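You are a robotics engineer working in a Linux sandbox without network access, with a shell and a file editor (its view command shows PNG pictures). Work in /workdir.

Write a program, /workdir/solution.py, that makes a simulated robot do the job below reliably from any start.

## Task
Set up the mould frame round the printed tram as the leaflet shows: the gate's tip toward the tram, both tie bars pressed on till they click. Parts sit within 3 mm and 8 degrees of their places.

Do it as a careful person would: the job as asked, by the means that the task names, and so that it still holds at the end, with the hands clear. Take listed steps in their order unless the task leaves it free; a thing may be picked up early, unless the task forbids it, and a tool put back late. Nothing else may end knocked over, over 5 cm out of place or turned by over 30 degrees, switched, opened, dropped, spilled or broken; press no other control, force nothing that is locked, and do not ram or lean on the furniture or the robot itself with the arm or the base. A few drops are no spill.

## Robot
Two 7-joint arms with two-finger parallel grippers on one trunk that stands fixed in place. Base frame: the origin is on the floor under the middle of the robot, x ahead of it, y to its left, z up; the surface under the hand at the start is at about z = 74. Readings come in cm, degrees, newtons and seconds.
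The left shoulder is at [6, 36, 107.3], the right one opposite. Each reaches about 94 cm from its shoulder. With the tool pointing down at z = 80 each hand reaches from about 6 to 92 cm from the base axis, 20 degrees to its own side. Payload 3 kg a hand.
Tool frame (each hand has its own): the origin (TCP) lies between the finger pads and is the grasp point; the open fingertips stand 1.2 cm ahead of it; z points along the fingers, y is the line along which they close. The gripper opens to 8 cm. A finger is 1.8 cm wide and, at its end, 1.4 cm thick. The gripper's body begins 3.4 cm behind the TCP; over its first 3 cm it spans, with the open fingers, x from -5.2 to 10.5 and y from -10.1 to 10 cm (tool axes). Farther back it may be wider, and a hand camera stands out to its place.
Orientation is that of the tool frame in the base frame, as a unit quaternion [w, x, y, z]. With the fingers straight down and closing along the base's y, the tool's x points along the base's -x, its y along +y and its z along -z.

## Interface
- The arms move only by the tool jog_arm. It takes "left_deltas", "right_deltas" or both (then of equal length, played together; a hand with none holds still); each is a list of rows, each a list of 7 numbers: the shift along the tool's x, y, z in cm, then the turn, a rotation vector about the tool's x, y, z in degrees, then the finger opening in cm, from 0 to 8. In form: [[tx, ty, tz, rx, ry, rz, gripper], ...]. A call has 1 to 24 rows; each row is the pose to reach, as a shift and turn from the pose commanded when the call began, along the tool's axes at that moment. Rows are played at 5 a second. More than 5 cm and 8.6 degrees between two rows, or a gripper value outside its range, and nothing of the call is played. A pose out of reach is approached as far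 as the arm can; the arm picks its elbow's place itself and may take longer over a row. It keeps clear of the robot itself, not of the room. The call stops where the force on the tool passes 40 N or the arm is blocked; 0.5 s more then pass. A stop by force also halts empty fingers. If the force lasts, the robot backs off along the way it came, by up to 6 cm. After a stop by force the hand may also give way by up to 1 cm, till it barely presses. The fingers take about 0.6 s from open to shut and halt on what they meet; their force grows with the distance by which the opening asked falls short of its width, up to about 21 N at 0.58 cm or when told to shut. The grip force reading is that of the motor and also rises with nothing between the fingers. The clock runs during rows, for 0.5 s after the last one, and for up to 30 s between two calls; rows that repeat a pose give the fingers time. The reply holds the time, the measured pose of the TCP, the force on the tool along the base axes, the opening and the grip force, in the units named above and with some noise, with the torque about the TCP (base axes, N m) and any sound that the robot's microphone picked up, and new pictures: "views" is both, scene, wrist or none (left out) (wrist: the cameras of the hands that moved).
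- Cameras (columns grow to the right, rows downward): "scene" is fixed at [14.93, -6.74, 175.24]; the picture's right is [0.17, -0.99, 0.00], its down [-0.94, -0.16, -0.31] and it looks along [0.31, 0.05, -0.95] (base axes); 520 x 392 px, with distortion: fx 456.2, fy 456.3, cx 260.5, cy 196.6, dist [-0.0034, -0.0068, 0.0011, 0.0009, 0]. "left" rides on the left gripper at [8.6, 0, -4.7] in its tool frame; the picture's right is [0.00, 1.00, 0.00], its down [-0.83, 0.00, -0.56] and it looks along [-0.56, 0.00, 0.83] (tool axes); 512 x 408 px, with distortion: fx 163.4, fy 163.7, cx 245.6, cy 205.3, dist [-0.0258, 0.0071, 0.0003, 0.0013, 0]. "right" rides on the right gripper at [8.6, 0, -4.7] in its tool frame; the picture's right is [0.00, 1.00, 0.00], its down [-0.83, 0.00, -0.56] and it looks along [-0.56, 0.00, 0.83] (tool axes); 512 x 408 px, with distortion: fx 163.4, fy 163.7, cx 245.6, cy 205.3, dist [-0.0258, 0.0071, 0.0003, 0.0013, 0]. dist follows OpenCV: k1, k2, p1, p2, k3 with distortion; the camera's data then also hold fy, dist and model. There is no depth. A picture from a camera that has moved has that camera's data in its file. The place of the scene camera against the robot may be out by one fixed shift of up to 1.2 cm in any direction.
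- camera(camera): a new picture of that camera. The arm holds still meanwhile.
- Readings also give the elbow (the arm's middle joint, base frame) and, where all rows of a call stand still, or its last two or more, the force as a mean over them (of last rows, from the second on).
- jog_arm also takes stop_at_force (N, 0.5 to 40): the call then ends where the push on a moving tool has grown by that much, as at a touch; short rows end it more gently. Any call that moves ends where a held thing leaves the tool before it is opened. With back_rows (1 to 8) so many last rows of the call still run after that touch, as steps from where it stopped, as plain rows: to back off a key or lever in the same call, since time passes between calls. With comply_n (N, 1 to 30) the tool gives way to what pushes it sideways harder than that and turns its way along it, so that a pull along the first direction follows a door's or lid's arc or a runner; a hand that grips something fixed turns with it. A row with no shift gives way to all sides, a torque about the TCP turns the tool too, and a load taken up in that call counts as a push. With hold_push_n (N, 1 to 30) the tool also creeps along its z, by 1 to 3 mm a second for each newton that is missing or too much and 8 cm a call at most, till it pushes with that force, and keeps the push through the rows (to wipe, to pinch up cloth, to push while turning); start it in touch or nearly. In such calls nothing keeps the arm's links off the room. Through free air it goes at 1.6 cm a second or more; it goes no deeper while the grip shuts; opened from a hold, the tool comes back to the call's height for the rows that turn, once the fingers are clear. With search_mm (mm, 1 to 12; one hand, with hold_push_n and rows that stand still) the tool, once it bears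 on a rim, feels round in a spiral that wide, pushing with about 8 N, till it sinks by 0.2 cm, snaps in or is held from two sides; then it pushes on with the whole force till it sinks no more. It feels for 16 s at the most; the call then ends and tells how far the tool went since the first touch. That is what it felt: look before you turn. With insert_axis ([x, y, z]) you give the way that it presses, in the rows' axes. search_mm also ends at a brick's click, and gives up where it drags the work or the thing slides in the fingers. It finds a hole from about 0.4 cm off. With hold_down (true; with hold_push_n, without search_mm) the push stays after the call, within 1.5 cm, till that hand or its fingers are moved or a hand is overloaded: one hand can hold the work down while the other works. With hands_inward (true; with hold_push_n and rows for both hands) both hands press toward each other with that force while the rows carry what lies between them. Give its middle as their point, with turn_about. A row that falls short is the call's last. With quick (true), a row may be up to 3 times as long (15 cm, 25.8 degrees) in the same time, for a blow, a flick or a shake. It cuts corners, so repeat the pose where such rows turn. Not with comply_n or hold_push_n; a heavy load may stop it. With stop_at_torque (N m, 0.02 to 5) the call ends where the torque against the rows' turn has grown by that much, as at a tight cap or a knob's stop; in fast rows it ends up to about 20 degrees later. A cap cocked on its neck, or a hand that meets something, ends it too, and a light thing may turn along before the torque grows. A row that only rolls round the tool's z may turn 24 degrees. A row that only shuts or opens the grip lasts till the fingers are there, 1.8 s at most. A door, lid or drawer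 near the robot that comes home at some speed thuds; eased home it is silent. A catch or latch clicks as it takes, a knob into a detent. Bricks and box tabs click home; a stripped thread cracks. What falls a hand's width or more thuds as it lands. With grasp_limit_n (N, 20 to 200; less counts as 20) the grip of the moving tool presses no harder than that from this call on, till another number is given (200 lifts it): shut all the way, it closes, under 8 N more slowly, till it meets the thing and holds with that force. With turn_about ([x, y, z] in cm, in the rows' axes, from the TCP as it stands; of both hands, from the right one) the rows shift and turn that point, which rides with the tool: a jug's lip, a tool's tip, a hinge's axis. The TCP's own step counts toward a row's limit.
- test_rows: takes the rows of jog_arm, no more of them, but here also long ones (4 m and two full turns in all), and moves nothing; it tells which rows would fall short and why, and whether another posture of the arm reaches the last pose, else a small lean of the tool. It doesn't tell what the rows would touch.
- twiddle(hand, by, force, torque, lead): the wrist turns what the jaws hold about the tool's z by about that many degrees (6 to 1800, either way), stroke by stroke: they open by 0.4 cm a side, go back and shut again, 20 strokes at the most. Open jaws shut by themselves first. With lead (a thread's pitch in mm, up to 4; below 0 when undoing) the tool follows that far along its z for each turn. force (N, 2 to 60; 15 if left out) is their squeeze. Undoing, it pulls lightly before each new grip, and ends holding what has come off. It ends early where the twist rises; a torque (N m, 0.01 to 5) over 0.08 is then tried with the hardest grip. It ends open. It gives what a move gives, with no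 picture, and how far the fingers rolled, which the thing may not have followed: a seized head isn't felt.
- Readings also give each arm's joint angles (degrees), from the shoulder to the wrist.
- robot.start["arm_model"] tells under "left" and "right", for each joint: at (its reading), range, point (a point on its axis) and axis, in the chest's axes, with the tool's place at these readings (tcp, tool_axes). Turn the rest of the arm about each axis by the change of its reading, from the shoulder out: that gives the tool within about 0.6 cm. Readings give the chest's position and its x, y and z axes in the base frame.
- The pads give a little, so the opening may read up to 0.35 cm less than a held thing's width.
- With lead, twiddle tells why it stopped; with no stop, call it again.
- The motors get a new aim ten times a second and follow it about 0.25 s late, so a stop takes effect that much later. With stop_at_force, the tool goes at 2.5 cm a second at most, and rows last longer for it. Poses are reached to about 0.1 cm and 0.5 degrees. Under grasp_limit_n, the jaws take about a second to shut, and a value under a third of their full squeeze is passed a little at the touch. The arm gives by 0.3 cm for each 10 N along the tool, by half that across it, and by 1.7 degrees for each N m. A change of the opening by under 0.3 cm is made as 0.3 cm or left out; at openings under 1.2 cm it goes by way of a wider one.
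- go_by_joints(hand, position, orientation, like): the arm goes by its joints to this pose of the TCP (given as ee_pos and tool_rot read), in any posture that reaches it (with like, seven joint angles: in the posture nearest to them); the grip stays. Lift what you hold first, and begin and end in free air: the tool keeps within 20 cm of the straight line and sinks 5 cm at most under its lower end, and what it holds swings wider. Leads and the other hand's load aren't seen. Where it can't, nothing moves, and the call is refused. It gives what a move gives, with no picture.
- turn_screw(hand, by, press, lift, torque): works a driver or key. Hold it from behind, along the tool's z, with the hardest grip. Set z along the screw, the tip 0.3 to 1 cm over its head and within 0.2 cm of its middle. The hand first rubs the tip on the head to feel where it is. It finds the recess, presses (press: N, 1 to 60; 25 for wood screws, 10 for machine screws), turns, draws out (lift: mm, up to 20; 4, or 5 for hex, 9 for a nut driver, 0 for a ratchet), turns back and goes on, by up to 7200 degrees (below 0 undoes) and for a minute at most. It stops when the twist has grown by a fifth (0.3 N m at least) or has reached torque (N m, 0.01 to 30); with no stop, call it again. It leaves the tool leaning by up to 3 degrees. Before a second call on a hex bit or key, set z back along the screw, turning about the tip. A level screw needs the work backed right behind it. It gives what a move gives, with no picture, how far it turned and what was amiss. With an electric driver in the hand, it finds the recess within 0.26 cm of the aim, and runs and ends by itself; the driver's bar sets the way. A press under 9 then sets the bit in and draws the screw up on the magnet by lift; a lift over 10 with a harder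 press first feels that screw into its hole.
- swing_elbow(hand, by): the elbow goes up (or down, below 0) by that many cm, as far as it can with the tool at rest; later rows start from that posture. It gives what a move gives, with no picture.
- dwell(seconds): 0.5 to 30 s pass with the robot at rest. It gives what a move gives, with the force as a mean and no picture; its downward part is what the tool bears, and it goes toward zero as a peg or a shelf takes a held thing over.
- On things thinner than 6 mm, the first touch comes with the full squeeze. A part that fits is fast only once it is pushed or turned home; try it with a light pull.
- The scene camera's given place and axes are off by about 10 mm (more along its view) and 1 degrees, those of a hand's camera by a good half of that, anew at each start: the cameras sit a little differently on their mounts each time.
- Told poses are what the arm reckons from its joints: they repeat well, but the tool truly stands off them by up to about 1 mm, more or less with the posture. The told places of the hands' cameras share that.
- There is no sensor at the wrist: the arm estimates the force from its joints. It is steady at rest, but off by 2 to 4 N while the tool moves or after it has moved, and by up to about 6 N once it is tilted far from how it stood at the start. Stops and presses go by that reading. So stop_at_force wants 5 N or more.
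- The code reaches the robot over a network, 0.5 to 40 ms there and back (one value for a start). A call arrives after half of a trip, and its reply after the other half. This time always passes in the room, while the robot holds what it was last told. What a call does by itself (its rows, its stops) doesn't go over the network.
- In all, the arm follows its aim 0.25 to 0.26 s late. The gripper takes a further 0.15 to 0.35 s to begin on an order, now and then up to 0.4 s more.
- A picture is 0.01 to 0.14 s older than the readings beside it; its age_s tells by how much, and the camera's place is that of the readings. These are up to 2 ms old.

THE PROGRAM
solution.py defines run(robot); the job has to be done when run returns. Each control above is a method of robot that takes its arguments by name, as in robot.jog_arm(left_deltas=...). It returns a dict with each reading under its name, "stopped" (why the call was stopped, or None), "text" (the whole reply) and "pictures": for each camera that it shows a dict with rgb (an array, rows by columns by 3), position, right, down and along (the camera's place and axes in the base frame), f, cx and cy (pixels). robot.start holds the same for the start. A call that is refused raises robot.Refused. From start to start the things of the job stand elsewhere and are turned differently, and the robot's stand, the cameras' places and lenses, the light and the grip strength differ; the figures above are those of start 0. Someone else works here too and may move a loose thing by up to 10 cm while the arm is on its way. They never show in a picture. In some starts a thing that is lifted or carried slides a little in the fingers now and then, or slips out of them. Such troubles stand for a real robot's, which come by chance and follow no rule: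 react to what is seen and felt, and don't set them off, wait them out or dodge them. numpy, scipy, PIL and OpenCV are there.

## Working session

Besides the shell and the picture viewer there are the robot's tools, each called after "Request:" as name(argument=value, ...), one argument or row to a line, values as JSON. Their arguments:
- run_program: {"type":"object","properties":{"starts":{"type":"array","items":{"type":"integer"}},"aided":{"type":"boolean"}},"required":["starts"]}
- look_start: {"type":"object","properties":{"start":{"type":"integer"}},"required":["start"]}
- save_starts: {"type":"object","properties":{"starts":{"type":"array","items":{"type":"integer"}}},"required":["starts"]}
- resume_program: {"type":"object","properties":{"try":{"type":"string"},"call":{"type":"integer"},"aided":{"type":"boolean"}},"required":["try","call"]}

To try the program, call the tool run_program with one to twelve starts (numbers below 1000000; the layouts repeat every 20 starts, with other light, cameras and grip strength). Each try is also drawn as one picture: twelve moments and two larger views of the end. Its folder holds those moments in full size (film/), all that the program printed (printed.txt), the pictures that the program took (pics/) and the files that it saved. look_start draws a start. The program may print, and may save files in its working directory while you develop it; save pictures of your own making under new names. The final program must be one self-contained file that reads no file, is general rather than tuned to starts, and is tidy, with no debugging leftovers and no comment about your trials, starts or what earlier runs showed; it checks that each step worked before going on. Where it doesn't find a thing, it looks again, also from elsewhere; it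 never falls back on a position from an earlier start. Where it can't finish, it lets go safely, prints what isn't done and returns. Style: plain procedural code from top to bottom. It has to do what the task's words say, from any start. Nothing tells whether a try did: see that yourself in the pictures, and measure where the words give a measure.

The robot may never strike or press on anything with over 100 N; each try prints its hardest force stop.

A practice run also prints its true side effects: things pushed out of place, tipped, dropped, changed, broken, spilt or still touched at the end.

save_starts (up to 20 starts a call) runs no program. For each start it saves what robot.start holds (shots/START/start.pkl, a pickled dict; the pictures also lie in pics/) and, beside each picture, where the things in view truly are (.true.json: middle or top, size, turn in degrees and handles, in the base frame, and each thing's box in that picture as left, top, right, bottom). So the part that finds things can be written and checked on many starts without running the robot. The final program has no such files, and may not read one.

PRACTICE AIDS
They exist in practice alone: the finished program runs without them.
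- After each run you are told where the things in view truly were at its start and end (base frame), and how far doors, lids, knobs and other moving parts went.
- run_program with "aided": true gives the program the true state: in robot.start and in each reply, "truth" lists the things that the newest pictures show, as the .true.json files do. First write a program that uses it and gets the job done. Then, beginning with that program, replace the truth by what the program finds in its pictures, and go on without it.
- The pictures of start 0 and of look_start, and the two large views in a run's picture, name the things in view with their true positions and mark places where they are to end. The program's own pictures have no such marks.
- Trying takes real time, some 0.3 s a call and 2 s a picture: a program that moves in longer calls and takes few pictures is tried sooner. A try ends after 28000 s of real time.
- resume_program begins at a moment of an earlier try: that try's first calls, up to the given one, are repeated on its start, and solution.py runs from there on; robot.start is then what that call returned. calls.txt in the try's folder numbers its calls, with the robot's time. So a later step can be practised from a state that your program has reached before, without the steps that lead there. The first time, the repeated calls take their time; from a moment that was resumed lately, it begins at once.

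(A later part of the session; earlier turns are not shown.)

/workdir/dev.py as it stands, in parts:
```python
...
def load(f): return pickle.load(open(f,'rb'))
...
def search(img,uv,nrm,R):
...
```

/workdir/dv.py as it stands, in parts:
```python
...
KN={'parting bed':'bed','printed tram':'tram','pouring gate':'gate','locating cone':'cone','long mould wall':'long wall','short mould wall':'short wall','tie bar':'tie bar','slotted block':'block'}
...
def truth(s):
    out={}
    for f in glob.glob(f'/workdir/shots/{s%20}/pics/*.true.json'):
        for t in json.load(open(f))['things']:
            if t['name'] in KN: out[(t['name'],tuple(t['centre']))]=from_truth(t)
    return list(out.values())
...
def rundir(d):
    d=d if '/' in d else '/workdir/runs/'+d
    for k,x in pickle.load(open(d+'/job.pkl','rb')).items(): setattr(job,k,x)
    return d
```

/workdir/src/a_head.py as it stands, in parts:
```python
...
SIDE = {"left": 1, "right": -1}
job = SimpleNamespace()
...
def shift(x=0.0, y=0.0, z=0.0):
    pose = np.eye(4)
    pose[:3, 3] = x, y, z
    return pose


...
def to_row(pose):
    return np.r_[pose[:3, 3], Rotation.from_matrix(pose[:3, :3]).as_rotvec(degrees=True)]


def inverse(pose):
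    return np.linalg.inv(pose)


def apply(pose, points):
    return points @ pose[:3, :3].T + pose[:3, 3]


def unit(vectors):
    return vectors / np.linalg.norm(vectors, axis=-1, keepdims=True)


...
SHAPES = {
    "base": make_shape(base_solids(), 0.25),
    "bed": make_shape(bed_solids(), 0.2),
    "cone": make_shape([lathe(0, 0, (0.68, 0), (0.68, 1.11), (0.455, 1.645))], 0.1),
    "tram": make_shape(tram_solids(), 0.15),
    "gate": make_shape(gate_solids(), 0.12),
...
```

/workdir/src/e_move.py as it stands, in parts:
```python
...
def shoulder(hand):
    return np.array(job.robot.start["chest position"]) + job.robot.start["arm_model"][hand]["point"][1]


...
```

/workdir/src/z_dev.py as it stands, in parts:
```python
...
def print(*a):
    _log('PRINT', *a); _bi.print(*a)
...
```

```bash
cd /workdir; ls; cat f.sh; cat lg.sh; cat ed.py; cat dv.py; cat sf.py; cat t10.py; cat t12.py; ls runs 2>/dev/null | tail -30; nproc; free -g
```

```text
ba.py
basefit.pkl
basefit2.pkl
cal0.pkl
cal20.pkl
cs.py
dev.py
dv.py
ed.py
f.sh
fb.py
fb2.py
fp.py
hm.py
lg.sh
lib0.py
main0.py
maps.py
mk.sh
mont.py
montage.py
o1.py
o1.txt
o2.py
o2.txt
o3.py
pics
runs
sf.py
sh.py
shots
solution.py
src
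src_old12
start0
t1.py
t10.py
t11.py
t12.py
t13.py
t14.py
t2.py
t3.py
t4.py
t5.py
t6.py
t7.py
t8.py
t9.py
v
x0.npy
#!/bin/sh
awk -v a=$2 -v b=$3 '{n=substr($1,2)+0} n>=a && n<=b' runs/$1/log.txt | grep -vE "refit<|REFIT|FIND|seen_place<|set_opening<rel|creep<line_up|creep<lower" | sed -e 's/<[a-z_]*//; s/  */ /g; s/\[ /[/g; s/stop_a=/saf/; s/it sank and bears again.*/SANK/' | cut -c1-${W:-150}
#!/bin/sh
# lg.sh run [from to]  -> compact log (calls from..to)
awk -v a=${2:-0} -v b=${3:-99999} '{n=substr($1,2)+0} n>=a && n<=b' runs/$1/log.txt | grep -vE "refit<|seen_place<|calibrate|set_opening<release|FIND [a-z ]* $|best_fit" | sed -e 's/<[a-z_]*//; s/  */ /g; s/\[ /[/g; s/stop_a=/saf/' | cut -c1-${W:-170}
def sub(path, old, new, count=1):
    path='/workdir/src/'+path
    s=open(path).read(); assert old in s, (path, old[:60]); open(path,'w').write(s.replace(old,new,count))
def between(path, a, b, new):
    path='/workdir/src/'+path
    s=open(path).read(); i=s.index(a); j=s.index(b,i) if b else len(s); open(path,'w').write(s[:i]+new+s[j:])
"""offline helpers on top of the sources"""
import glob, pickle, json, sys, time, os
src=''.join(open(f).read() for f in sorted(glob.glob('/workdir/src/[a-y]_*.py')))
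exec(compile(src,'sol','exec'),globals())
np.set_printoptions(suppress=True,linewidth=200,precision=2)
job.mount={h:np.eye(4) for h in SIDE}
def oldview(f,hand,opening=8):
    p=pickle.load(open(f,'rb')); T=shift(*p['pose'][0]); T[:3,:3]=p['pose'][1]
    v=make_view(hand,p,T,opening); v.area=open_area(v); return v
def survey_views(s):
    d=glob.glob(f'/workdir/runs/00[89]_start{s}')[0]
    return {n:oldview(f'{d}/{n}.pkl','right' if n[0]=='r' else 'left') for n in['r0','r1','l0','l1']}
KN={'parting bed':'bed','printed tram':'tram','pouring gate':'gate','locating cone':'cone','long mould wall':'long wall','short mould wall':'short wall','tie bar':'tie bar','slotted block':'block'}
def from_truth(t):
    k=KN[t['name']]; T=shift(*t['centre'][:2],t['foot_top_z'][0])@turn('z',t['yaw']+(90 if k=='tie bar' else 0))
    if k=='gate': T=T@shift(0.99)
    return make_thing(k,T)
def truth(s):
    out={}
    for f in glob.glob(f'/workdir/shots/{s%20}/pics/*.true.json'):
        for t in json.load(open(f))['things']:
            if t['name'] in KN: out[(t['name'],tuple(t['centre']))]=from_truth(t)
    return list(out.values())
def yaw_of(T): return np.degrees(np.arctan2(T[1,0],T[0,0]))
def show(T): return '(%.2f %.2f %.2f | %.1f tilt %.1f)'%(*T[:3,3],yaw_of(T),np.degrees(np.arccos(min(1,abs(T[2,2])))))
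def overlay(v,things,others=(),sc=3,pad=15,crop=True,text=''):
    im=cv2.resize(np.clip(v.image,0,255).astype(np.uint8),None,fx=sc,fy=sc,interpolation=cv2.INTER_CUBIC); U=[]
    c,_=cv2.findContours(cv2.resize(v.area,None,fx=sc,fy=sc,interpolation=cv2.INTER_NEAREST),cv2.RETR_LIST,cv2.CHAIN_APPROX_SIMPLE); cv2.drawContours(im,c,-1,(255,0,255),1)
    for t in things:
        P,_=visible_edges(v,t,[o for o in list(things)+list(others) if o is not t]); uv=project(v,P); U.append(uv)
        for q in (uv+0.5)*sc-0.5: cv2.circle(im,(int(q[0]*16),int(q[1]*16)),12,(0,255,255),-1,cv2.LINE_AA,4)
    U=np.vstack(U) if U else []
    if crop and len(U):
        a=np.maximum(U.min(0)-pad,0)*sc; b=np.minimum(U.max(0)+pad,[512,408])*sc
        im=im[int(a[1]):int(b[1]),int(a[0]):int(b[0])].copy()
    if text: cv2.putText(im,text,(3,14),0,0.5,(255,255,0),1)
    return im
def tile(ims,cols,f='/workdir/v/a.png',W=None):
    ims=[i for i in ims if i.size]
    if W: ims=[cv2.resize(i,None,fx=W/max(i.shape[:2]),fy=W/max(i.shape[:2]),interpolation=cv2.INTER_AREA) for i in ims]
    H=max(i.shape[0] for i in ims); W=max(i.shape[1] for i in ims)
    ims=[cv2.copyMakeBorder(i,0,H-i.shape[0],0,W-i.shape[1],0) for i in ims]
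    while len(ims)%cols: ims.append(ims[0]*0)
    cv2.imwrite(f,np.vstack([np.hstack(ims[i:i+cols]) for i in range(0,len(ims),cols)])[...,::-1])
def loadview(d,n):
    hand,p,tool,op,mount=pickle.load(open(f'{d}/view{n:03d}.pkl','rb'))
    p['rgb']=cv2.imdecode(p['png'],1); v=make_view(hand,p,tool,op); v.area=open_area(v); v.n=n; return v
def loadrun(d,upto=1000):
    d=d if '/' in d else '/workdir/runs/'+d
    for k,x in pickle.load(open(d+'/job.pkl','rb')).items(): setattr(job,k,x)
    return [loadview(d,n) for n in range(min(upto,len(glob.glob(d+'/view*.pkl'))))]
def hmap(H,top=20):
    im=cv2.applyColorMap(np.clip(np.sqrt(np.maximum(H,0)/top)*255,0,255).astype(np.uint8),cv2.COLORMAP_TURBO)[::-1,::-1,::-1]
    return np.ascontiguousarray(im)
def loadview(d,n):
    hand,p,tool,op,things=pickle.load(open(f'{d}/view{n:03d}.pkl','rb'))
    p['rgb']=cv2.imdecode(p['png'],1); v=make_view(hand,p,tool,op); v.area=open_area(v); v.n=n
    v.things=[make_thing(k,T) for k,T,_ in things] if isinstance(things,list) else []; return v
def rundir(d):
    d=d if '/' in d else '/workdir/runs/'+d
    for k,x in pickle.load(open(d+'/job.pkl','rb')).items(): setattr(job,k,x)
    return d
"""sf.py run cols width fit numbers (or vN for whole views): overlays of logged fits"""
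from dv import *
d=rundir(sys.argv[1]); F,_=pickle.load(open(d+'/fits.pkl','rb')); ims=[]
for a in sys.argv[4:]:
    if a[0]=='v': v=loadview(d,int(a[1:])); ims.append(overlay(v,v.things,crop=False,sc=2,text=a)); continue
    if a[0]=='p': v=loadview(d,int(a[1:])); ims.append(overlay(v,[],crop=False,sc=2,text=a)); continue
    if a[0]=='c': v=loadview(d,int(a[1:])); ims.append(overlay(v,[],crop=False,sc=4)[600:1400,580:1380]); continue
    allv=a[-1]=='+'; k,T0,T,vs,oth,*_=F[int(a.rstrip('+'))]
    for n in (vs if allv else vs[-1:]):
        ims.append(overlay(loadview(d,n),[make_thing(k,T)],[make_thing(*o) for o in oth],sc=8 if k in('cone','gate') else 4,text=f'{a} v{n}'))
tile(ims,int(sys.argv[2]),W=int(sys.argv[3]))
"""in-hand estimates against truth, rerun"""
from dv import *
import collections
E=collections.defaultdict(list)
for r in sys.argv[1:]:
    d=rundir(r); F,TR=pickle.load(open(d+'/fits.pkl','rb')); prev=None; pn=-9
    for i,f in enumerate(F):
        if len(f)!=5: continue
        k,T0,T,vs,oth=f; v=loadview(d,vs[-1]); mid=(SHAPES[k].low+SHAPES[k].high)/2
        job.things=[make_thing(*o) for o in oth]
        if v.n==pn+1: T0=v.tool@prev
        T=seen_in_hand(v,SimpleNamespace(part=make_thing(k,T0),in_hand=inverse(v.tool)@T0)); prev=inverse(v.tool)@T; pn=v.n
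        for t in TR.get(v.n,[]):
            if isinstance(t,dict) and KN.get(t.get('name'))==k and np.linalg.norm(np.array(t['centre'])-apply(T0,mid))<1.5:
                tr=apply(inverse(v.tool),np.array(t['centre'])); e0=apply(inverse(v.tool)@T0,mid)-tr; e1=apply(inverse(v.tool)@T,mid)-tr
                E[k].append(np.r_[e0,e1])
                if max(abs(e0).max(),abs(e1).max())>0.16 or abs(e1-e0)[2]>0.05: print(r[-2:],i,k,v.hand[0],'v%d'%v.n,'before',e0,'after',e1)
for k in E: print(k,len(E[k]),np.mean(E[k],0),np.std(E[k],0))
"""planner on a run's last state"""
from dv import *
def state(r,n=-1):
    d=rundir(r); m=np.load(d+'/maps.npz'); job.surroundings,job.mat=m['s'],m['m']; job.blocked=[]
    job.robot=SimpleNamespace(start=pickle.load(open('shots/%d/start.pkl'%(int(r.split('start')[1])%20),'rb')))
    fs=sorted(glob.glob(d+'/view*.pkl'))
    job.things=[]
    for k,T,pl in pickle.load(open(fs[n],'rb'))[4]: t=make_thing(k,T); t.place=pl; job.things.append(t)
def desc(p,room):
    if not p: return 'NONE'
    if hasattr(p,'grip'): return '%s cost %.1f grip %s skew %.0f open %.1f margin %.1f %s'%(p.hand,p.cost,show(p.grip),gap(p.grip,p.hold)[1],p.opening,crowding(room,p.part.pose@p.grip,p.opening),'RELAY' if p.goal is None else '')
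    return '%s cost %.1f PUSH %s to %s margin %.1f'%(p.hand,p.cost,show(p.start),show(p.end),crowding(room,p.start,0))
if __name__=='__main__':
  for r in sys.argv[1:]:
    state(r)
    for part in loose('tie bar'):
        room=make_room(besides(part)); place=PLACES['tie bar'][1]; t=time.time()
        print(r,show(part.pose),desc(plan_grasp(part,place,room,25),room),'%.0fs'%(time.time()-t))
        x,y=part.pose[:2,3]
        t=time.time(); print('  ',desc(plan_push(part,place,room,20),room),'%.0fs'%(time.time()-t))
010_start18
010_start2
010_start4
011_start12
011_start5
012_start10
012_start12
012_start5
013_start23
013_start25
013_start30
013_start32
014_start40
014_start43
014_start44
014_start45
014_start46
014_start52
015_start41
015_start42
015_start47
015_start48
015_start49
015_start50
015_start51
015_start53
015_start54
015_start55
015_start56
015_start57
2
               total        used        free      shared  buff/cache   available
Mem:               3           0           3           0           0           3
Swap:              0           0           0
```

```bash
cd /workdir; python t10.py 014_start4{0,3,4,5,6} 014_start52 015_start{41,42,47,48,49,50,51,53,54,55,56,57} 2>&1 | cut -c1-170
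```

```text
40 157 tie bar l v90 before [-0.02  0.03 -0.01] after [-0.06  0.06  0.1 ]
40 163 tie bar l v93 before [-0.09  0.03  0.12] after [-0.24 -0.03  1.01]
43 24 bed r v28 before [ 0.08 -0.02  0.5 ] after [ 0.06 -0.01  0.5 ]
43 26 bed r v29 before [ 0.07 -0.04  0.5 ] after [ 0.07 -0.04  0.66]
43 50 cone r v39 before [-0.18 -0.08  0.11] after [-0.19 -0.06  0.11]
43 103 long wall l v63 before [-0.17 -0.08 -0.05] after [-0.17 -0.02 -0.05]
43 157 tie bar l v93 before [-0.01 -0.18  0.02] after [-0.02 -0.17  0.02]
44 52 bed r v26 before [ 0.   -0.   -0.25] after [-0.   -0.06  0.07]
44 62 cone r v31 before [-0.16  0.    0.15] after [-0.17 -0.03  0.15]
44 65 cone r v32 before [-0.19 -0.05  0.08] after [-0.18 -0.07  0.09]
44 117 gate r v52 before [-0.   -0.04  0.03] after [ 0.   -0.06  0.68]
44 147 short wall l v66 before [-0.16  0.13 -0.04] after [-0.16 -0.01 -0.04]
44 183 tie bar l v87 before [-0.17  0.07 -0.01] after [-0.17 -0.01 -0.01]
45 96 tram r v47 before [ 0.05  0.03 -0.18] after [ 0.05  0.03 -0.  ]
45 129 long wall l v61 before [-0.05 -0.03 -0.48] after [-0.05  0.05 -0.07]
46 56 cone r v41 before [-0.09 -0.03 -0.03] after [ 0.05 -0.02  0.65]
46 59 cone r v42 before [0.1  0.01 0.62] after [0.09 0.03 0.62]
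46 69 tram r v46 before [-0.03  0.04 -0.02] after [-0.11  0.08  0.06]
46 131 short wall l v77 before [ 0.04  0.17 -0.05] after [ 0.03  0.14 -0.05]
52 40 cone r v36 before [0.05 0.07 0.21] after [0.06 0.14 0.21]
52 43 cone r v37 before [0.07 0.16 0.21] after [0.07 0.18 0.21]
52 56 cone r v42 before [0.2  0.01 0.15] after [0.21 0.02 0.15]
52 66 cone r v46 before [0.17 0.1  0.09] after [0.16 0.14 0.09]
52 69 cone r v47 before [0.24 0.15 0.14] after [0.24 0.2  0.14]
52 79 tram l v51 before [ 0.18 -0.05 -0.06] after [ 0.12 -0.11 -0.07]
52 92 gate r v56 before [ 0.09 -0.13 -0.24] after [ 0.09 -0.09 -0.04]
52 105 long wall l v61 before [-0.03  0.03 -0.52] after [-0.03 -0.05 -0.  ]
41 82 gate r v51 before [-0.18  0.02  0.04] after [-0.19  0.07  0.04]
41 85 gate r v52 before [-0.18  0.06  0.03] after [-0.2   0.05  0.02]
42 28 bed r v31 before [ 0.07 -0.03 -0.22] after [0.06 0.   0.07]
42 54 cone r v42 before [ 0.02 -0.05  0.05] after [ 0.01 -0.05  0.65]
42 64 cone l v46 before [ 0.03 -0.08  0.05] after [ 0.03 -0.03  1.  ]
42 67 cone l v47 before [ 0.03 -0.09  1.04] after [ 0.03 -0.08  1.04]
42 90 gate l v56 before [-0.2  -0.08 -0.14] after [-0.19 -0.03 -0.13]
42 93 gate l v57 before [-0.25  0.01 -0.15] after [-0.25  0.01  0.25]
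42 103 long wall l v61 before [-0.6  -0.06 -0.07] after [-0.6   0.01 -0.07]
42 105 long wall l v62 before [-0.62  0.04 -0.06] after [-0.62  0.02 -0.06]
42 107 long wall l v63 before [-0.85 -0.03 -0.08] after [-0.85 -0.03 -0.08]
42 109 long wall l v64 before [-0.8  -0.02  0.  ] after [-0.8  -0.01  0.  ]
42 125 long wall l v70 before [-0.67 -0.07 -0.1 ] after [-0.67 -0.   -0.1 ]
42 127 long wall l v71 before [-0.66  0.   -0.05] after [-0.65  0.01 -0.05]
42 129 long wall l v72 before [-0.82  0.07 -0.04] after [-0.82  0.06 -0.04]
42 131 long wall l v73 before [-0.79  0.03 -0.06] after [-0.79  0.   -0.06]
42 147 long wall l v79 before [-0.77  0.01 -0.  ] after [-0.77  0.06 -0.  ]
42 149 long wall l v80 before [-0.79 -0.01 -0.01] after [-0.78 -0.   -0.01]
42 151 long wall l v81 before [-1.02  0.04  0.06] after [-1.02 -0.03  0.8 ]
42 153 long wall l v82 before [-1.07 -0.02  0.89] after [-1.07  0.01  0.89]
42 197 long wall l v107 before [-0.01 -0.06 -0.8 ] after [-0.01 -0.02 -0.28]
42 199 long wall l v108 before [-0.05  0.02 -0.23] after [-0.06  0.02 -0.23]
42 207 long wall l v112 before [ 0.    0.02 -0.21] after [-0.    0.05 -0.21]
42 209 long wall l v113 before [ 0.01  0.05 -0.22] after [-0.01  0.06 -0.22]
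42 227 short wall l v122 before [ 0.07 -0.12 -0.17] after [ 0.08 -0.14 -0.17]
42 243 tie bar l v132 before [ 0.05 -0.09 -0.23] after [ 0.03 -0.12 -0.23]
42 245 tie bar l v133 before [ 0.01 -0.11 -0.17] after [-0.01 -0.13 -0.17]
42 261 tie bar l v143 before [-0.08 -0.14 -0.15] after [-0.12 -0.17 -0.16]
49 80 cone l v46 before [-0.15 -0.    0.08] after [-0.16  0.02  0.08]
49 83 cone l v47 before [-0.16  0.04  0.04] after [-0.17  0.06  0.04]
50 56 cone r v47 before [-0.2  -0.01  0.1 ] after [-0.22 -0.05  0.09]
50 95 gate r v62 before [-0.05  0.02 -0.34] after [-0.05  0.02 -0.08]
53 56 cone r v41 before [-0.03  0.06  0.04] after [-0.03  0.06  0.59]
53 59 cone r v42 before [0.04 0.02 0.61] after [0.05 0.01 0.61]
53 135 tie bar l v76 before [ 0.04 -0.03 -0.17] after [ 0.04  0.04 -0.05]
53 149 tie bar r v86 before [-0.03 -0.04 -0.17] after [-0.03 -0.04 -0.05]
54 59 cone l v42 before [-0.04 -0.    0.12] after [-0.04  0.01  0.75]
55 20 bed r v26 before [-0.   -0.1  -0.47] after [-0.   -0.14 -0.09]
55 43 cone l v36 before [ 0.12 -0.12  0.14] after [ 0.11 -0.17  0.14]
55 46 cone l v37 before [ 0.11 -0.26  0.12] after [ 0.12 -0.27  0.12]
55 56 cone r v41 before [-0.18  0.01  0.  ] after [-0.19  0.01  0.  ]
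55 59 cone r v42 before [-0.23  0.04  0.03] after [-0.21  0.05  0.03]
55 77 tram r v51 before [-0.03 -0.11 -0.16] after [-0.02 -0.13 -0.16]
55 80 tram r v52 before [ 0.05 -0.03 -0.18] after [ 0.06 -0.07 -0.18]
55 90 gate l v56 before [ 0.21 -0.01  0.12] after [ 0.22 -0.08  0.12]
55 93 gate l v57 before [ 0.27 -0.    0.11] after [ 0.28 -0.02  0.11]
55 103 long wall l v61 before [-0.47  0.01 -0.15] after [-0.47 -0.06  0.15]
55 105 long wall l v62 before [-0.41  0.02  0.11] after [-0.41  0.01  0.11]
55 125 long wall l v70 before [-1.37  0.02  0.04] after [-1.37 -0.08  0.18]
55 127 long wall l v71 before [-1.33 -0.03  0.16] after [-1.33 -0.06  0.16]
55 139 long wall l v77 before [0.09 0.13 0.1 ] after [0.09 0.08 0.8 ]
55 141 long wall l v78 before [ 0.14 -0.01  0.81] after [ 0.13 -0.01  0.81]
55 149 short wall l v82 before [-0.26  0.15  0.03] after [-0.25  0.03  0.03]
55 151 short wall l v83 before [-0.25  0.01  0.  ] after [-0.24  0.    0.  ]
55 169 tie bar l v92 before [-0.18  0.12  0.04] after [-0.19  0.02  0.04]
55 171 tie bar l v93 before [-0.18  0.1   0.03] after [-0.16  0.05  0.04]
55 191 tie bar l v107 before [-0.11  0.25  0.01] after [-0.08  0.13  0.02]
56 56 cone l v41 before [0.01 0.03 0.03] after [0.   0.05 0.99]
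56 59 cone l v42 before [0.08 0.05 1.03] after [0.07 0.01 1.77]
bed 38 [ 0.01 -0.01  0.02  0.   -0.01  0.05] [0.05 0.05 0.15 0.04 0.06 0.13]
cone 108 [-0.03  0.    0.08 -0.04  0.01  0.12] [0.08 0.05 0.16 0.08 0.06 0.26]
tram 32 [ 0.02 -0.   -0.07  0.01 -0.01 -0.07] [0.06 0.05 0.05 0.05 0.06 0.05]
gate 32 [-0.03 -0.01 -0.06 -0.03 -0.   -0.01] [0.11 0.04 0.09 0.11 0.05 0.15]
long wall 78 [-0.16  0.01 -0.04 -0.16  0.01  0.  ] [0.36 0.05 0.19 0.36 0.06 0.21]
short wall 62 [-0.02  0.01 -0.05 -0.02  0.01 -0.05] [0.08 0.06 0.04 0.08 0.06 0.04]
tie bar 72 [-0.04  0.   -0.01 -0.05 -0.01  0.01] [0.06 0.07 0.07 0.06 0.07 0.13]
```

```bash
cd /workdir; grep -n "long wall" runs/015_start55/log.txt | sed -e 's/<[a-z_]*//; s/  */ /g; s/\[ /[/g' | cut -c1-150 | head -40; python - <<'E'
from dv import *
for s in range(20):
    T=truth(s); b=[t for t in T if t.kind=='block'][0]
    print(s,[ (t.kind[0],tuple(np.round(to_row(inverse(b.pose)@t.pose)[[0,1]],2))) for t in T if 'wall' in t.kind].__repr__().replace('np.float64','').replace('(','').replace(')',''))
E
```

```text
189:#218 fill CHOOSE long wall (61.56 25.16 74.80|90.7 t0.0) left cost 1.5 grip (0.00 0.00 5.00|-0.0 t0.0) open 1.8 
190:#221 refit fit99 long wall v59 (61.32 24.77 74.79|91.0 t0.0) d [-0.24 -0.38 -0.01 0.02 -0.01 0.27] s0.94
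191:#221 refit fit100 long wall v59 (61.32 24.76 74.79|91.0 t0.0) d [0. -0.01 -0. -0.01 -0. -0. ] s0.94
192:#221 come_down REFIT long wall 0.91 
194:#224 refit fit101 long wall v60 (61.25 24.77 74.76|91.3 t0.2) d [-0.07 0. -0.03 0.14 0. 0.28] s0.62
195:#224 refit fit102 long wall v60 (61.25 24.76 74.76|91.3 t0.3) d [0. -0.01 -0. 0.14 0.01 0.04] s0.62
196:#224 pick REFIT long wall 0.54 
198:#229 line_up HAND fit103 long wall v61 H0 0.71 [-0. -0.07 -0.12] H1 0.93 [0. 0.3 -0.01] SLID [0. 0.3 -0.01]
201:#232 line_up HAND fit105 long wall v62 H0 0.92 [-0.01 -0.01 0.02] H1 0.92 [0. -0.04 -0.01] 
211:#245 line_up HAND fit107 long wall v63 H0 0.26 [-0. -0. 0.22] H1 0.31 [0. 0.43 0. ] SLID [0. 0.43 0. ]
214:#248 line_up HAND fit109 long wall v64 H0 0.34 [-0. -0.02 -0.15] H1 0.34 [0. 0.5 0. ] 
224:#257 fill PRINT long wall: it does not go in
230:#271 refit fit113 long wall v67 (66.11 25.37 74.86|90.8 t0.3) d [-0.1 0.09 0.06 -0.03 0.29 -0.04] s0.60
231:#271 refit fit114 long wall v67 (66.05 25.37 74.85|90.8 t0.2) d [-0.06 0. -0. -0.01 -0.46 -0.01] s0.67
232:#271 look_again REFIT long wall 0.67 
244:#271 fill CHOOSE long wall (61.45 25.50 74.80|90.8 t0.0) left cost 1.5 grip (0.00 0.00 5.00|-0.0 t0.0) open 1.8 
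245:#273 refit fit121 long wall v68 (61.32 25.29 74.80|90.8 t0.0) d [-0.14 -0.2 0. -0.01 -0. 0.05] s0.88
246:#273 refit fit122 long wall v68 (61.32 25.29 74.80|90.8 t0.0) d [-0. -0.01 -0. -0. -0. -0.01] s0.88
247:#273 come_down REFIT long wall 0.83 
249:#276 refit fit123 long wall v69 (61.26 25.39 74.79|91.0 t0.0) d [-0.06 0.11 -0.01 -0.02 -0.01 0.21] s0.65
250:#276 refit fit124 long wall v69 (61.26 25.36 74.79|91.0 t0.0) d [-0. -0.04 0. 0.07 -0. 0. ] s0.64
251:#276 pick REFIT long wall 0.54 
253:#281 line_up HAND fit125 long wall v70 H0 0.16 [0. 0.01 0.47] H1 0.86 [0. 0.06 0. ] SLID [0. 0.14 0. ]
256:#284 line_up HAND fit127 long wall v71 H0 0.81 [-0. -0.03 0.12] H1 0.87 [-0. -0.11 0. ] 
266:#297 line_up HAND fit129 long wall v72 H0 0.40 [0. 0.04 0.29] H1 0.56 [0. 0.94 0. ] SLID [0. 0.94 0. ]
269:#300 line_up HAND fit131 long wall v73 H0 0.62 [-0. 0.05 0.09] H1 0.64 [0. 0.19 -0. ] 
280:#312 in_place fit134 long wall v74 (60.89 0.10 75.09|91.1 t1.1) d [-0.12 -0.07 0.02 -0.31 -1.09 1. ] s0.88
281:#312 put_in IN_PLACE long wall True 
282:#312 fill CHOOSE long wall (66.06 25.37 74.80|90.8 t0.0) left cost 1.7 grip (0.00 0.00 4.55|-0.0 t0.0) open 1.8 
283:#314 refit fit135 long wall v75 (65.92 25.45 74.79|91.0 t0.0) d [-0.14 0.09 -0.01 0.01 -0. 0.21] s0.99
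284:#314 refit fit136 long wall v75 (65.92 25.46 74.79|91.0 t0.0) d [0. 0. -0. 0.02 0. 0. ] s0.98
285:#314 come_down REFIT long wall 0.98 
287:#317 refit fit137 long wall v76 (65.85 25.38 74.71|91.1 t0.4) d [-0.07 -0.07 -0.08 -0.33 0.3 0.08] s0.75
288:#317 refit fit138 long wall v76 (65.86 25.38 74.70|91.3 t0.5) d [0.01 -0.01 -0.01 -0.08 -0.06 0.28] s0.61
289:#317 pick REFIT long wall 0.60 
291:#323 line_up HAND fit139 long wall v77 H0 0.27 [0. -0.1 0.38] H1 0.66 [-0. 0.02 0. ] SLID [-0. 0.7 -0. ]
294:#326 line_up HAND fit141 long wall v78 H0 0.44 [-0. -0. 0.24] H1 0.71 [-0. -0.7 0.01] 
304:#336 in_place fit144 long wall v79 (54.67 0.16 75.14|90.1 t0.6) d [-0.05 -0.03 0.02 -0.51 0.33 0.01] s1.00
305:#336 put_in IN_PLACE long wall True 
0 ['l', 0.04, 6.89, 'l', -0.03, 2.28, 's', -0.01, -2.37, 's', -0.04, -6.89]
1 ['l', 0.03, 6.93, 'l', 0.0, 2.39, 's', 0.03, -2.25, 's', 0.06, -6.88]Traceback (most recent call last):
  File "<stdin>", line 3, in <module>
IndexError: list index out of range
```

```bash
cd /workdir; cat > t15.py <<'E'
"""wall fits against truth"""
from dv import *
for r in sys.argv[1:]:
    d=rundir(r); F,TR=pickle.load(open(d+'/fits.pkl','rb')); out=[]
    for i,f in enumerate(F):
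        k,T0,T,vs=f[:4]
        if 'wall' not in k or len(f)==5 or T0[2,3]>75.0: continue
        mid=(SHAPES[k].low+SHAPES[k].high)/2
        for t in TR.get(vs[-1],[]):
            if isinstance(t,dict) and KN.get(t.get('name'))==k and np.linalg.norm(np.array(t['centre'])-apply(T0,mid))<1.8:
                e=[-(apply(inverse(X),np.array(t['centre']))-mid)[0] for X in (T0,T)]
                out.append('%d%s:%.2f>%.2f'%(i,k[0],*e) if f[6][0]==6 else '>%.2f'%e[1])
    print(r[-2:],' '.join(out))
E
python t15.py 014_start4{0,3,4,5,6} 014_start52 015_start{41,42,47,48,49,50,51,53,54,55,56,57}; python sf.py 015_start55 3 520 100 102 103 122 124 125
```

```text
40 103l:0.04>0.06 >0.06 105l:0.06>0.05 >0.05 113l:-0.01>-0.01 >-0.01 115l:-0.01>-0.03 >-0.03 123s:0.04>0.00 >0.00 125s:0.00>0.04 >0.03 133s:0.03>0.01 >-0.00 135s:-0.00>-0.00 >0.00
43 99l:-0.06>-0.11 >-0.11 101l:-0.11>-0.10 >-0.11 109l:-0.01>-0.08 >-0.08 111l:-0.08>-0.08 >-0.08 119s:-0.04>0.03 >0.03 121s:0.03>0.01 >-0.02 129s:-0.13>-0.22 >-0.23 131s:-0.23>-0.20 >-0.21
44 123l:0.05>-0.02 >-0.05 125l:-0.05>0.05 >0.06 133l:0.03>0.01 >0.01 135l:0.01>0.03 >0.03 143s:0.00>-0.03 >-0.04 145s:-0.04>-0.00 >-0.00 153s:-0.03>-0.07 >-0.08 155s:-0.08>-0.02 >-0.01
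45 115l:0.06>-0.01 >-0.02 117l:-0.02>-0.02 >-0.02 125l:-0.08>-0.15 >-0.15 127l:-0.15>-0.12 >-0.11 135s:0.08>-0.09 >-0.10 137s:-0.10>-0.04 >-0.04 145s:-0.01>-0.05 >-0.05 147s:-0.05>-0.06 >-0.05
46 95l:0.05>0.00 >0.01 97l:0.01>0.07 >0.06 105l:0.08>0.09 >0.10 107l:0.10>0.10 >0.10 115s:0.01>-0.08 >-0.08 117s:-0.08>-0.13 >-0.14 125s:0.01>-0.02 >-0.02 127s:-0.02>-0.03 >-0.02
52 20l:0.05>0.13 >0.14 22l:0.07>0.07 >0.07 101l:0.07>0.05 >0.05 103l:0.05>0.04 >0.04 111l:0.14>0.06 >0.06 113l:0.06>0.05 >0.05 121s:0.08>-0.08 >-0.08 123s:-0.08>-0.11 >-0.07 131s:0.05>0.03 >0.03 133s:0.03>-0.00 >0.00
41 91l:0.00>0.05 >0.06 93l:0.06>0.08 >0.09 101l:0.05>0.11 >0.12 103l:0.12>0.12 >0.14 111s:0.05>0.14 >0.15 113s:0.15>0.11 >0.11 121s:-0.02>0.07 >0.07 123s:0.07>0.10 >0.10
42 99l:0.04>-0.20 >-0.22 101l:-0.22>-0.61 >-0.62 113l:0.10>0.03 >0.02 115s:0.01>-0.04 >-0.03 117s:-0.04>-0.07 >-0.07 121l:0.03>-0.38 >-0.41 123l:-0.41>-0.59 >-0.59 137l:-0.09>-0.06 >-0.06 139s:-0.03>-0.09 >-0.10 141s:0.02>-0.00 >-0.01 143l:-0.04>-0.62 >-0.63 145l:-0.63>-0.78 >-0.79 159l:-0.09>-0.09 >-0.09 161s:-0.10>-0.07 >-0.09 163s:-0.03>0.01 >0.02 165l:-1.23>-0.11 >-0.08 171l:-0.08>-0.07 >-0.07 173l:-0.08>-0.09 >-0.10 175s:-0.10>-0.09 >-0.07 177s:0.01>0.02 >0.02 185l:-0.07>-0.05 187l:-0.10>-0.07 189s:-0.07>-0.01 >0.02 191s:0.02>0.05 >0.06 213s:0.02>-0.00 >-0.00 215s:-0.00>-0.01 >-0.01 223s:0.07>0.00 >-0.01 225s:-0.01>-0.01 >-0.01
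47 
48 91l:-0.02>-0.09 >-0.10 93l:-0.10>-0.12 >-0.12 101l:0.00>-0.01 >-0.01 103l:-0.01>-0.00 >-0.00 111s:0.10>0.00 >0.00 113s:0.00>0.00 >-0.02 121s:0.07>-0.09 >-0.09 123s:-0.09>-0.10 >-0.10
49 115l:0.03>-0.04 >-0.05 117l:-0.05>-0.01 >-0.01 125l:0.01>-0.05 >-0.05 127l:-0.05>-0.02 >-0.02 135s:0.05>-0.06 >-0.07 137s:-0.07>-0.04 >-0.03 145s:0.03>-0.08 >-0.08 147s:-0.08>-0.08 >-0.09
50 101l:0.02>0.02 >0.02 103l:0.02>0.03 >0.02 111l:-0.04>-0.06 >-0.06 113l:-0.06>-0.06 >-0.06 121s:-0.04>0.02 >0.03 123s:0.03>0.02 >0.01 131s:-0.05>-0.00 >-0.00 133s:-0.00>0.00 >0.01
51 97l:0.05>0.01 >0.01 99l:0.01>0.06 >0.07 107l:0.07>0.07 >0.07 109l:0.07>0.09 >0.08 117s:-0.02>-0.05 >-0.04 119s:-0.04>-0.00 >-0.02 127s:0.02>0.03 >0.03 129s:0.03>0.02 >0.02
53 91l:0.07>0.03 >0.04 93l:0.04>0.02 >0.02 101l:0.06>0.03 >0.03 103l:0.03>-0.00 >0.00 111s:0.09>-0.02 >-0.03 113s:-0.03>-0.04 >-0.08 121s:0.07>-0.05 >-0.06 123s:-0.06>-0.02 >-0.01
54 95l:0.05>0.01 >0.02 97l:0.02>0.03 >0.03 105l:0.02>0.02 >0.02 107l:0.02>0.03 >0.03 115s:0.19>-0.03 >-0.04 117s:-0.04>-0.02 >-0.01 125s:0.06>-0.07 >-0.06 127s:-0.06>-0.00 >0.02
55 99l:-0.05>-0.43 >-0.44 101l:-0.44>-0.44 >-0.45 113l:0.08>0.17 >0.17 115s:0.04>0.11 >0.14 117s:0.06>0.12 >0.11 121l:-1.10>-1.31 >-1.31 123l:-1.31>-1.20 >-1.24 135l:0.17>0.25 >0.26 137l:0.26>0.20 >0.20 145s:0.11>0.17 >0.18 147s:0.18>0.19 >0.18 155s:0.13>0.17 >0.16 157s:0.16>0.18 >0.19
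56 79l:0.00>-0.02 >-0.01 81l:-0.05>-0.04 >-0.03 83s:-0.01>-0.01 >-0.01 85s:0.04>-0.02 >-0.02 103l:-0.01>-0.01 >-0.00 105l:-0.03>-0.06 >-0.04 107s:-0.01>-0.00 >0.00 109s:-0.02>-0.00 >-0.00 127l:-0.00>-0.01 >-0.00 129l:-0.04>-0.05 >-0.03 131s:0.00>-0.03 >-0.02 133s:-0.00>-0.02 >-0.03 151l:-0.00>-0.02 >-0.01 153l:-0.03>-0.04 >-0.03 155s:-0.02>0.01 >0.00 157s:-0.03>-0.01 >-0.01 175l:-0.01>-0.01 >0.00 177l:-0.03>-0.04 >-0.04 179s:0.00>-0.01 >-0.02 181s:-0.01>-0.03 >-0.04 199l:0.00>-0.02 >-0.00 201l:-0.04>-0.04 >-0.03 203s:-0.02>0.00 >0.02 205s:-0.04>-0.01 >-0.01 223l:-0.00>-0.02 >-0.00 225l:-0.03>-0.05 >-0.04 227s:0.02>-0.01 >-0.01 229s:-0.01>-0.01 >-0.01 247l:-0.00>-0.02 >-0.00 249l:-0.04>-0.05 >-0.03 251s:-0.01>-0.03 >-0.04 253s:-0.01>-0.04 >-0.05
57 131l:0.01>-0.01 >-0.00 133l:-0.00>-0.01 >0.01 141l:0.00>-0.08 >-0.08 143l:-0.08>-0.05 >-0.05 151s:0.01>0.16 >0.16 153s:0.16>0.05 >0.04 161s:0.03>-0.05 >-0.05 163s:-0.05>-0.05 >-0.05
```

View /workdir/v/a.png

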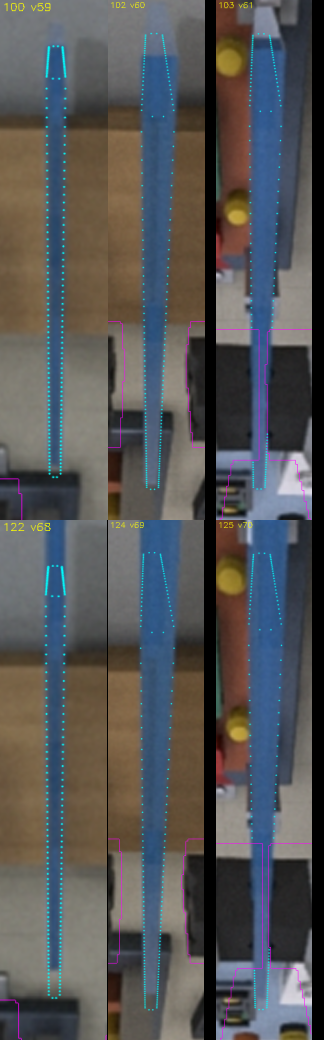

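```bash
cd /workdir; sed -n 1,22p runs/015_start47/raw.txt | cut -c1-200; cat > t16.py <<'E'
from dv import *
import re
job.robot=SimpleNamespace(start=pickle.load(open('shots/0/start.pkl','rb')))
def calls(r):
    txt=open('runs/%s/raw.txt'%r).read()
    for blk in re.split(r'\n(?=#\d+ )',txt):
        n=int(blk.split()[0][1:]); out={}
        for h in SIDE:
            g=lambda k:(lambda m: m and np.array(eval(m.group(1))))(re.search(h+'_'+k+r': (\[.*?\])',blk))
            p,q,j,e=g('ee_pos'),g('tool_rot'),g('joint angles'),g('elbow')
            if p is None or j is None: continue
            T=shift(*p); T[:3,:3]=Rotation.from_quat(np.roll(q,-1)).as_matrix(); out[h]=(T,j,e)
        yield n,out,blk
def model(hand,T):
    axis=T[:3,2]; arm=T[:3,3]-20.7*axis-shoulder(hand)
    across=arm-(arm@axis)*axis; wrist=arm-8.8*unit(across); d=np.linalg.norm(wrist)
    # angle of the shoulder-wrist line from the tool axis, angle at the wrist of the elbow triangle
    a=np.degrees(np.arctan2(np.linalg.norm(across)-8.8,arm@axis))
    b=np.degrees(np.arccos(np.clip((d*d+39.28**2-32.66**2)/(2*d*39.28),-1,1)))
    return d,a-b-12.1
if __name__=='__main__':
  R=[]
  for r in sorted(os.listdir('runs')):
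    if r[:3] not in('014','015'): continue
    job.robot.start=pickle.load(open('shots/%d/start.pkl'%(int(r.split('start')[1])%20),'rb')); last={}
    for n,o,blk in calls(r):
        for h,(T,j,e) in o.items():
            if h in last and abs(last[h]-j).max()<1: continue
            last[h]=j; d,q6=model(h,T); R.append((int(r[-2:]),n,SIDE[h],d,q6,*j,*T[:3,3],np.degrees(np.arccos(min(1,-T[2,2])))))
  R=np.array(R); np.save('x0.npy',R); print(len(R))
  print('q6 err',np.percentile(R[:,10]-R[:,4],[1,10,50,90,99]))
  for lo in range(-40,40,10):
    m=(R[:,4]>=lo)&(R[:,4]<lo+10)
    if m.any(): print('q6m',lo,m.sum(),'q6',np.percentile(R[m,10],[0,50,100]),'|q5|',np.percentile(abs(R[m,9]),[50,90,100]),'|q3|',np.percentile(abs(R[m,7]),[50,90,100]))
  for lo in range(14,40,3):
    m=(R[:,3]>=lo)&(R[:,3]<lo+3)
    if m.any(): print('d',lo,m.sum(),'q4',np.percentile(R[m,8],[0,50,100]))
  for s in np.unique(R[:,0]):
    m=R[:,0]==s; print(int(s),'max|q1,q2,q3,q5|',abs(R[m][:,[5,6,7,9]]).max(0).round(),'min q6',R[m,10].min(),'min d %.0f'%R[m,3].min())
E
python t16.py
```

```text
#1 jog_arm time: 2.2
left_ee_pos: [35.94, 47.94, 103.97]
left_tool_rot: [0.0, 0.0, 1.0, -0.001]
left_wrist_force: [0.8, -1.1, -0.9]
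left_wrist_torque: [0.23, -0.02, -0.02]
left_grip_width: 8.0
left_grasp_force: 0.0
left_joint angles: [-8.3, -40.7, -13.3, 159.8, -9.8, 60.5, -13.5]
left_elbow: [-8.69, 35.8, 136.51]
right_ee_pos: [55.02, -19.33, 109.91]
right_tool_rot: [0.0, -0.001, 1.0, 0.0]
right_wrist_force: [-0.4, 1.0, 0.1]
right_wrist_torque: [-0.14, -0.01, 0.01]
right_grip_width: 8.0
right_grasp_force: 0.1
right_joint angles: [13.0, -6.3, 5.6, 121.7, 0.7, 64.6, 18.2]
right_elbow: [10.42, -34.19, 139.6]
left joints allow a turn about the tool's z of: [240.0, -190.0]
chest position: [-0.0, 0.01, 107.3]
chest axes: [[1.0, 0.0001, 0.0], [-0.0001, 1.0, 0.0], [0.0, 0.0, 1.0]]
#2 jog_arm time: 3.8
left_ee_pos: [35.97, 47.94, 103.97]
3670
q6 err [-0.14  0.08  6.25 17.07 31.52]
q6m -30 4 q6 [-33.2 -32.6 -25.6] |q5| [48.45 54.33 56.4 ] |q3| [144.   159.31 163.6 ]
q6m -20 5 q6 [-19.3 -17.2   0.1] |q5| [64.9  82.86 90.3 ] |q3| [155.1 159.8 161.8]
q6m -10 25 q6 [-7.9  6.9 38. ] |q5| [75.8  89.86 94.9 ] |q3| [132.2 156.6 161.8]
q6m 0 103 q6 [ 0.7 17.9 63. ] |q5| [60.5  82.64 97.7 ] |q3| [118.7  144.84 161.8 ]
q6m 10 232 q6 [10.5 24.  66.5] |q5| [46.75 67.67 86.7 ] |q3| [109.75 141.09 154.1 ]
q6m 20 606 q6 [-33.   33.1  68.4] |q5| [ 43.1   65.95 149.9 ] |q3| [ 93.15 138.05 147.4 ]
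q6m 30 962 q6 [30.2 42.2 70.4] |q5| [37.7  55.29 73.3 ] |q3| [ 61.15 137.2  146.  ]
d 17 15 q4 [147.8 173.  173.8]
d 20 30 q4 [143.  164.9 174. ]
d 23 50 q4 [157.7 166.4 169.1]
d 26 117 q4 [151.6 159.9 163.9]
d 29 314 q4 [148.1 157.8 160.1]
d 32 129 q4 [141.7 149.9 154.3]
d 35 202 q4 [136.8 145.1 149.2]
d 38 233 q4 [126.2 138.8 143.4]
40 max|q1,q2,q3,q5| [146.  64. 147.  73.] min q6 11.3 min d 27
41 max|q1,q2,q3,q5| [146.  82. 146.  98.] min q6 11.9 min d 28
42 max|q1,q2,q3,q5| [149.  83. 146.  72.] min q6 6.1 min d 29
43 max|q1,q2,q3,q5| [145.  71. 144.  73.] min q6 19.6 min d 29
44 max|q1,q2,q3,q5| [146.  73. 162.  77.] min q6 -7.9 min d 25
45 max|q1,q2,q3,q5| [147.  61. 146.  84.] min q6 6.9 min d 21
46 max|q1,q2,q3,q5| [146.  72. 148.  90.] min q6 -6.9 min d 27
47 max|q1,q2,q3,q5| [157.  62. 164. 150.] min q6 -33.2 min d 19
48 max|q1,q2,q3,q5| [147.  71. 151.  93.] min q6 6.1 min d 19
49 max|q1,q2,q3,q5| [147.  73. 143.  95.] min q6 16.3 min d 28
50 max|q1,q2,q3,q5| [147.  64. 162.  85.] min q6 -0.1 min d 24
51 max|q1,q2,q3,q5| [146.  73. 140.  73.] min q6 25.4 min d 29
52 max|q1,q2,q3,q5| [158.  81. 133.  76.] min q6 3.9 min d 25
53 max|q1,q2,q3,q5| [61. 65. 62. 63.] min q6 6.3 min d 25
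54 max|q1,q2,q3,q5| [147.  66. 147.  78.] min q6 -6.3 min d 27
55 max|q1,q2,q3,q5| [146.  66. 162.  90.] min q6 -1.6 min d 29
56 max|q1,q2,q3,q5| [115.  69. 146.  70.] min q6 16.7 min d 28
57 max|q1,q2,q3,q5| [146.  62. 146.  81.] min q6 12.6 min d 24
```

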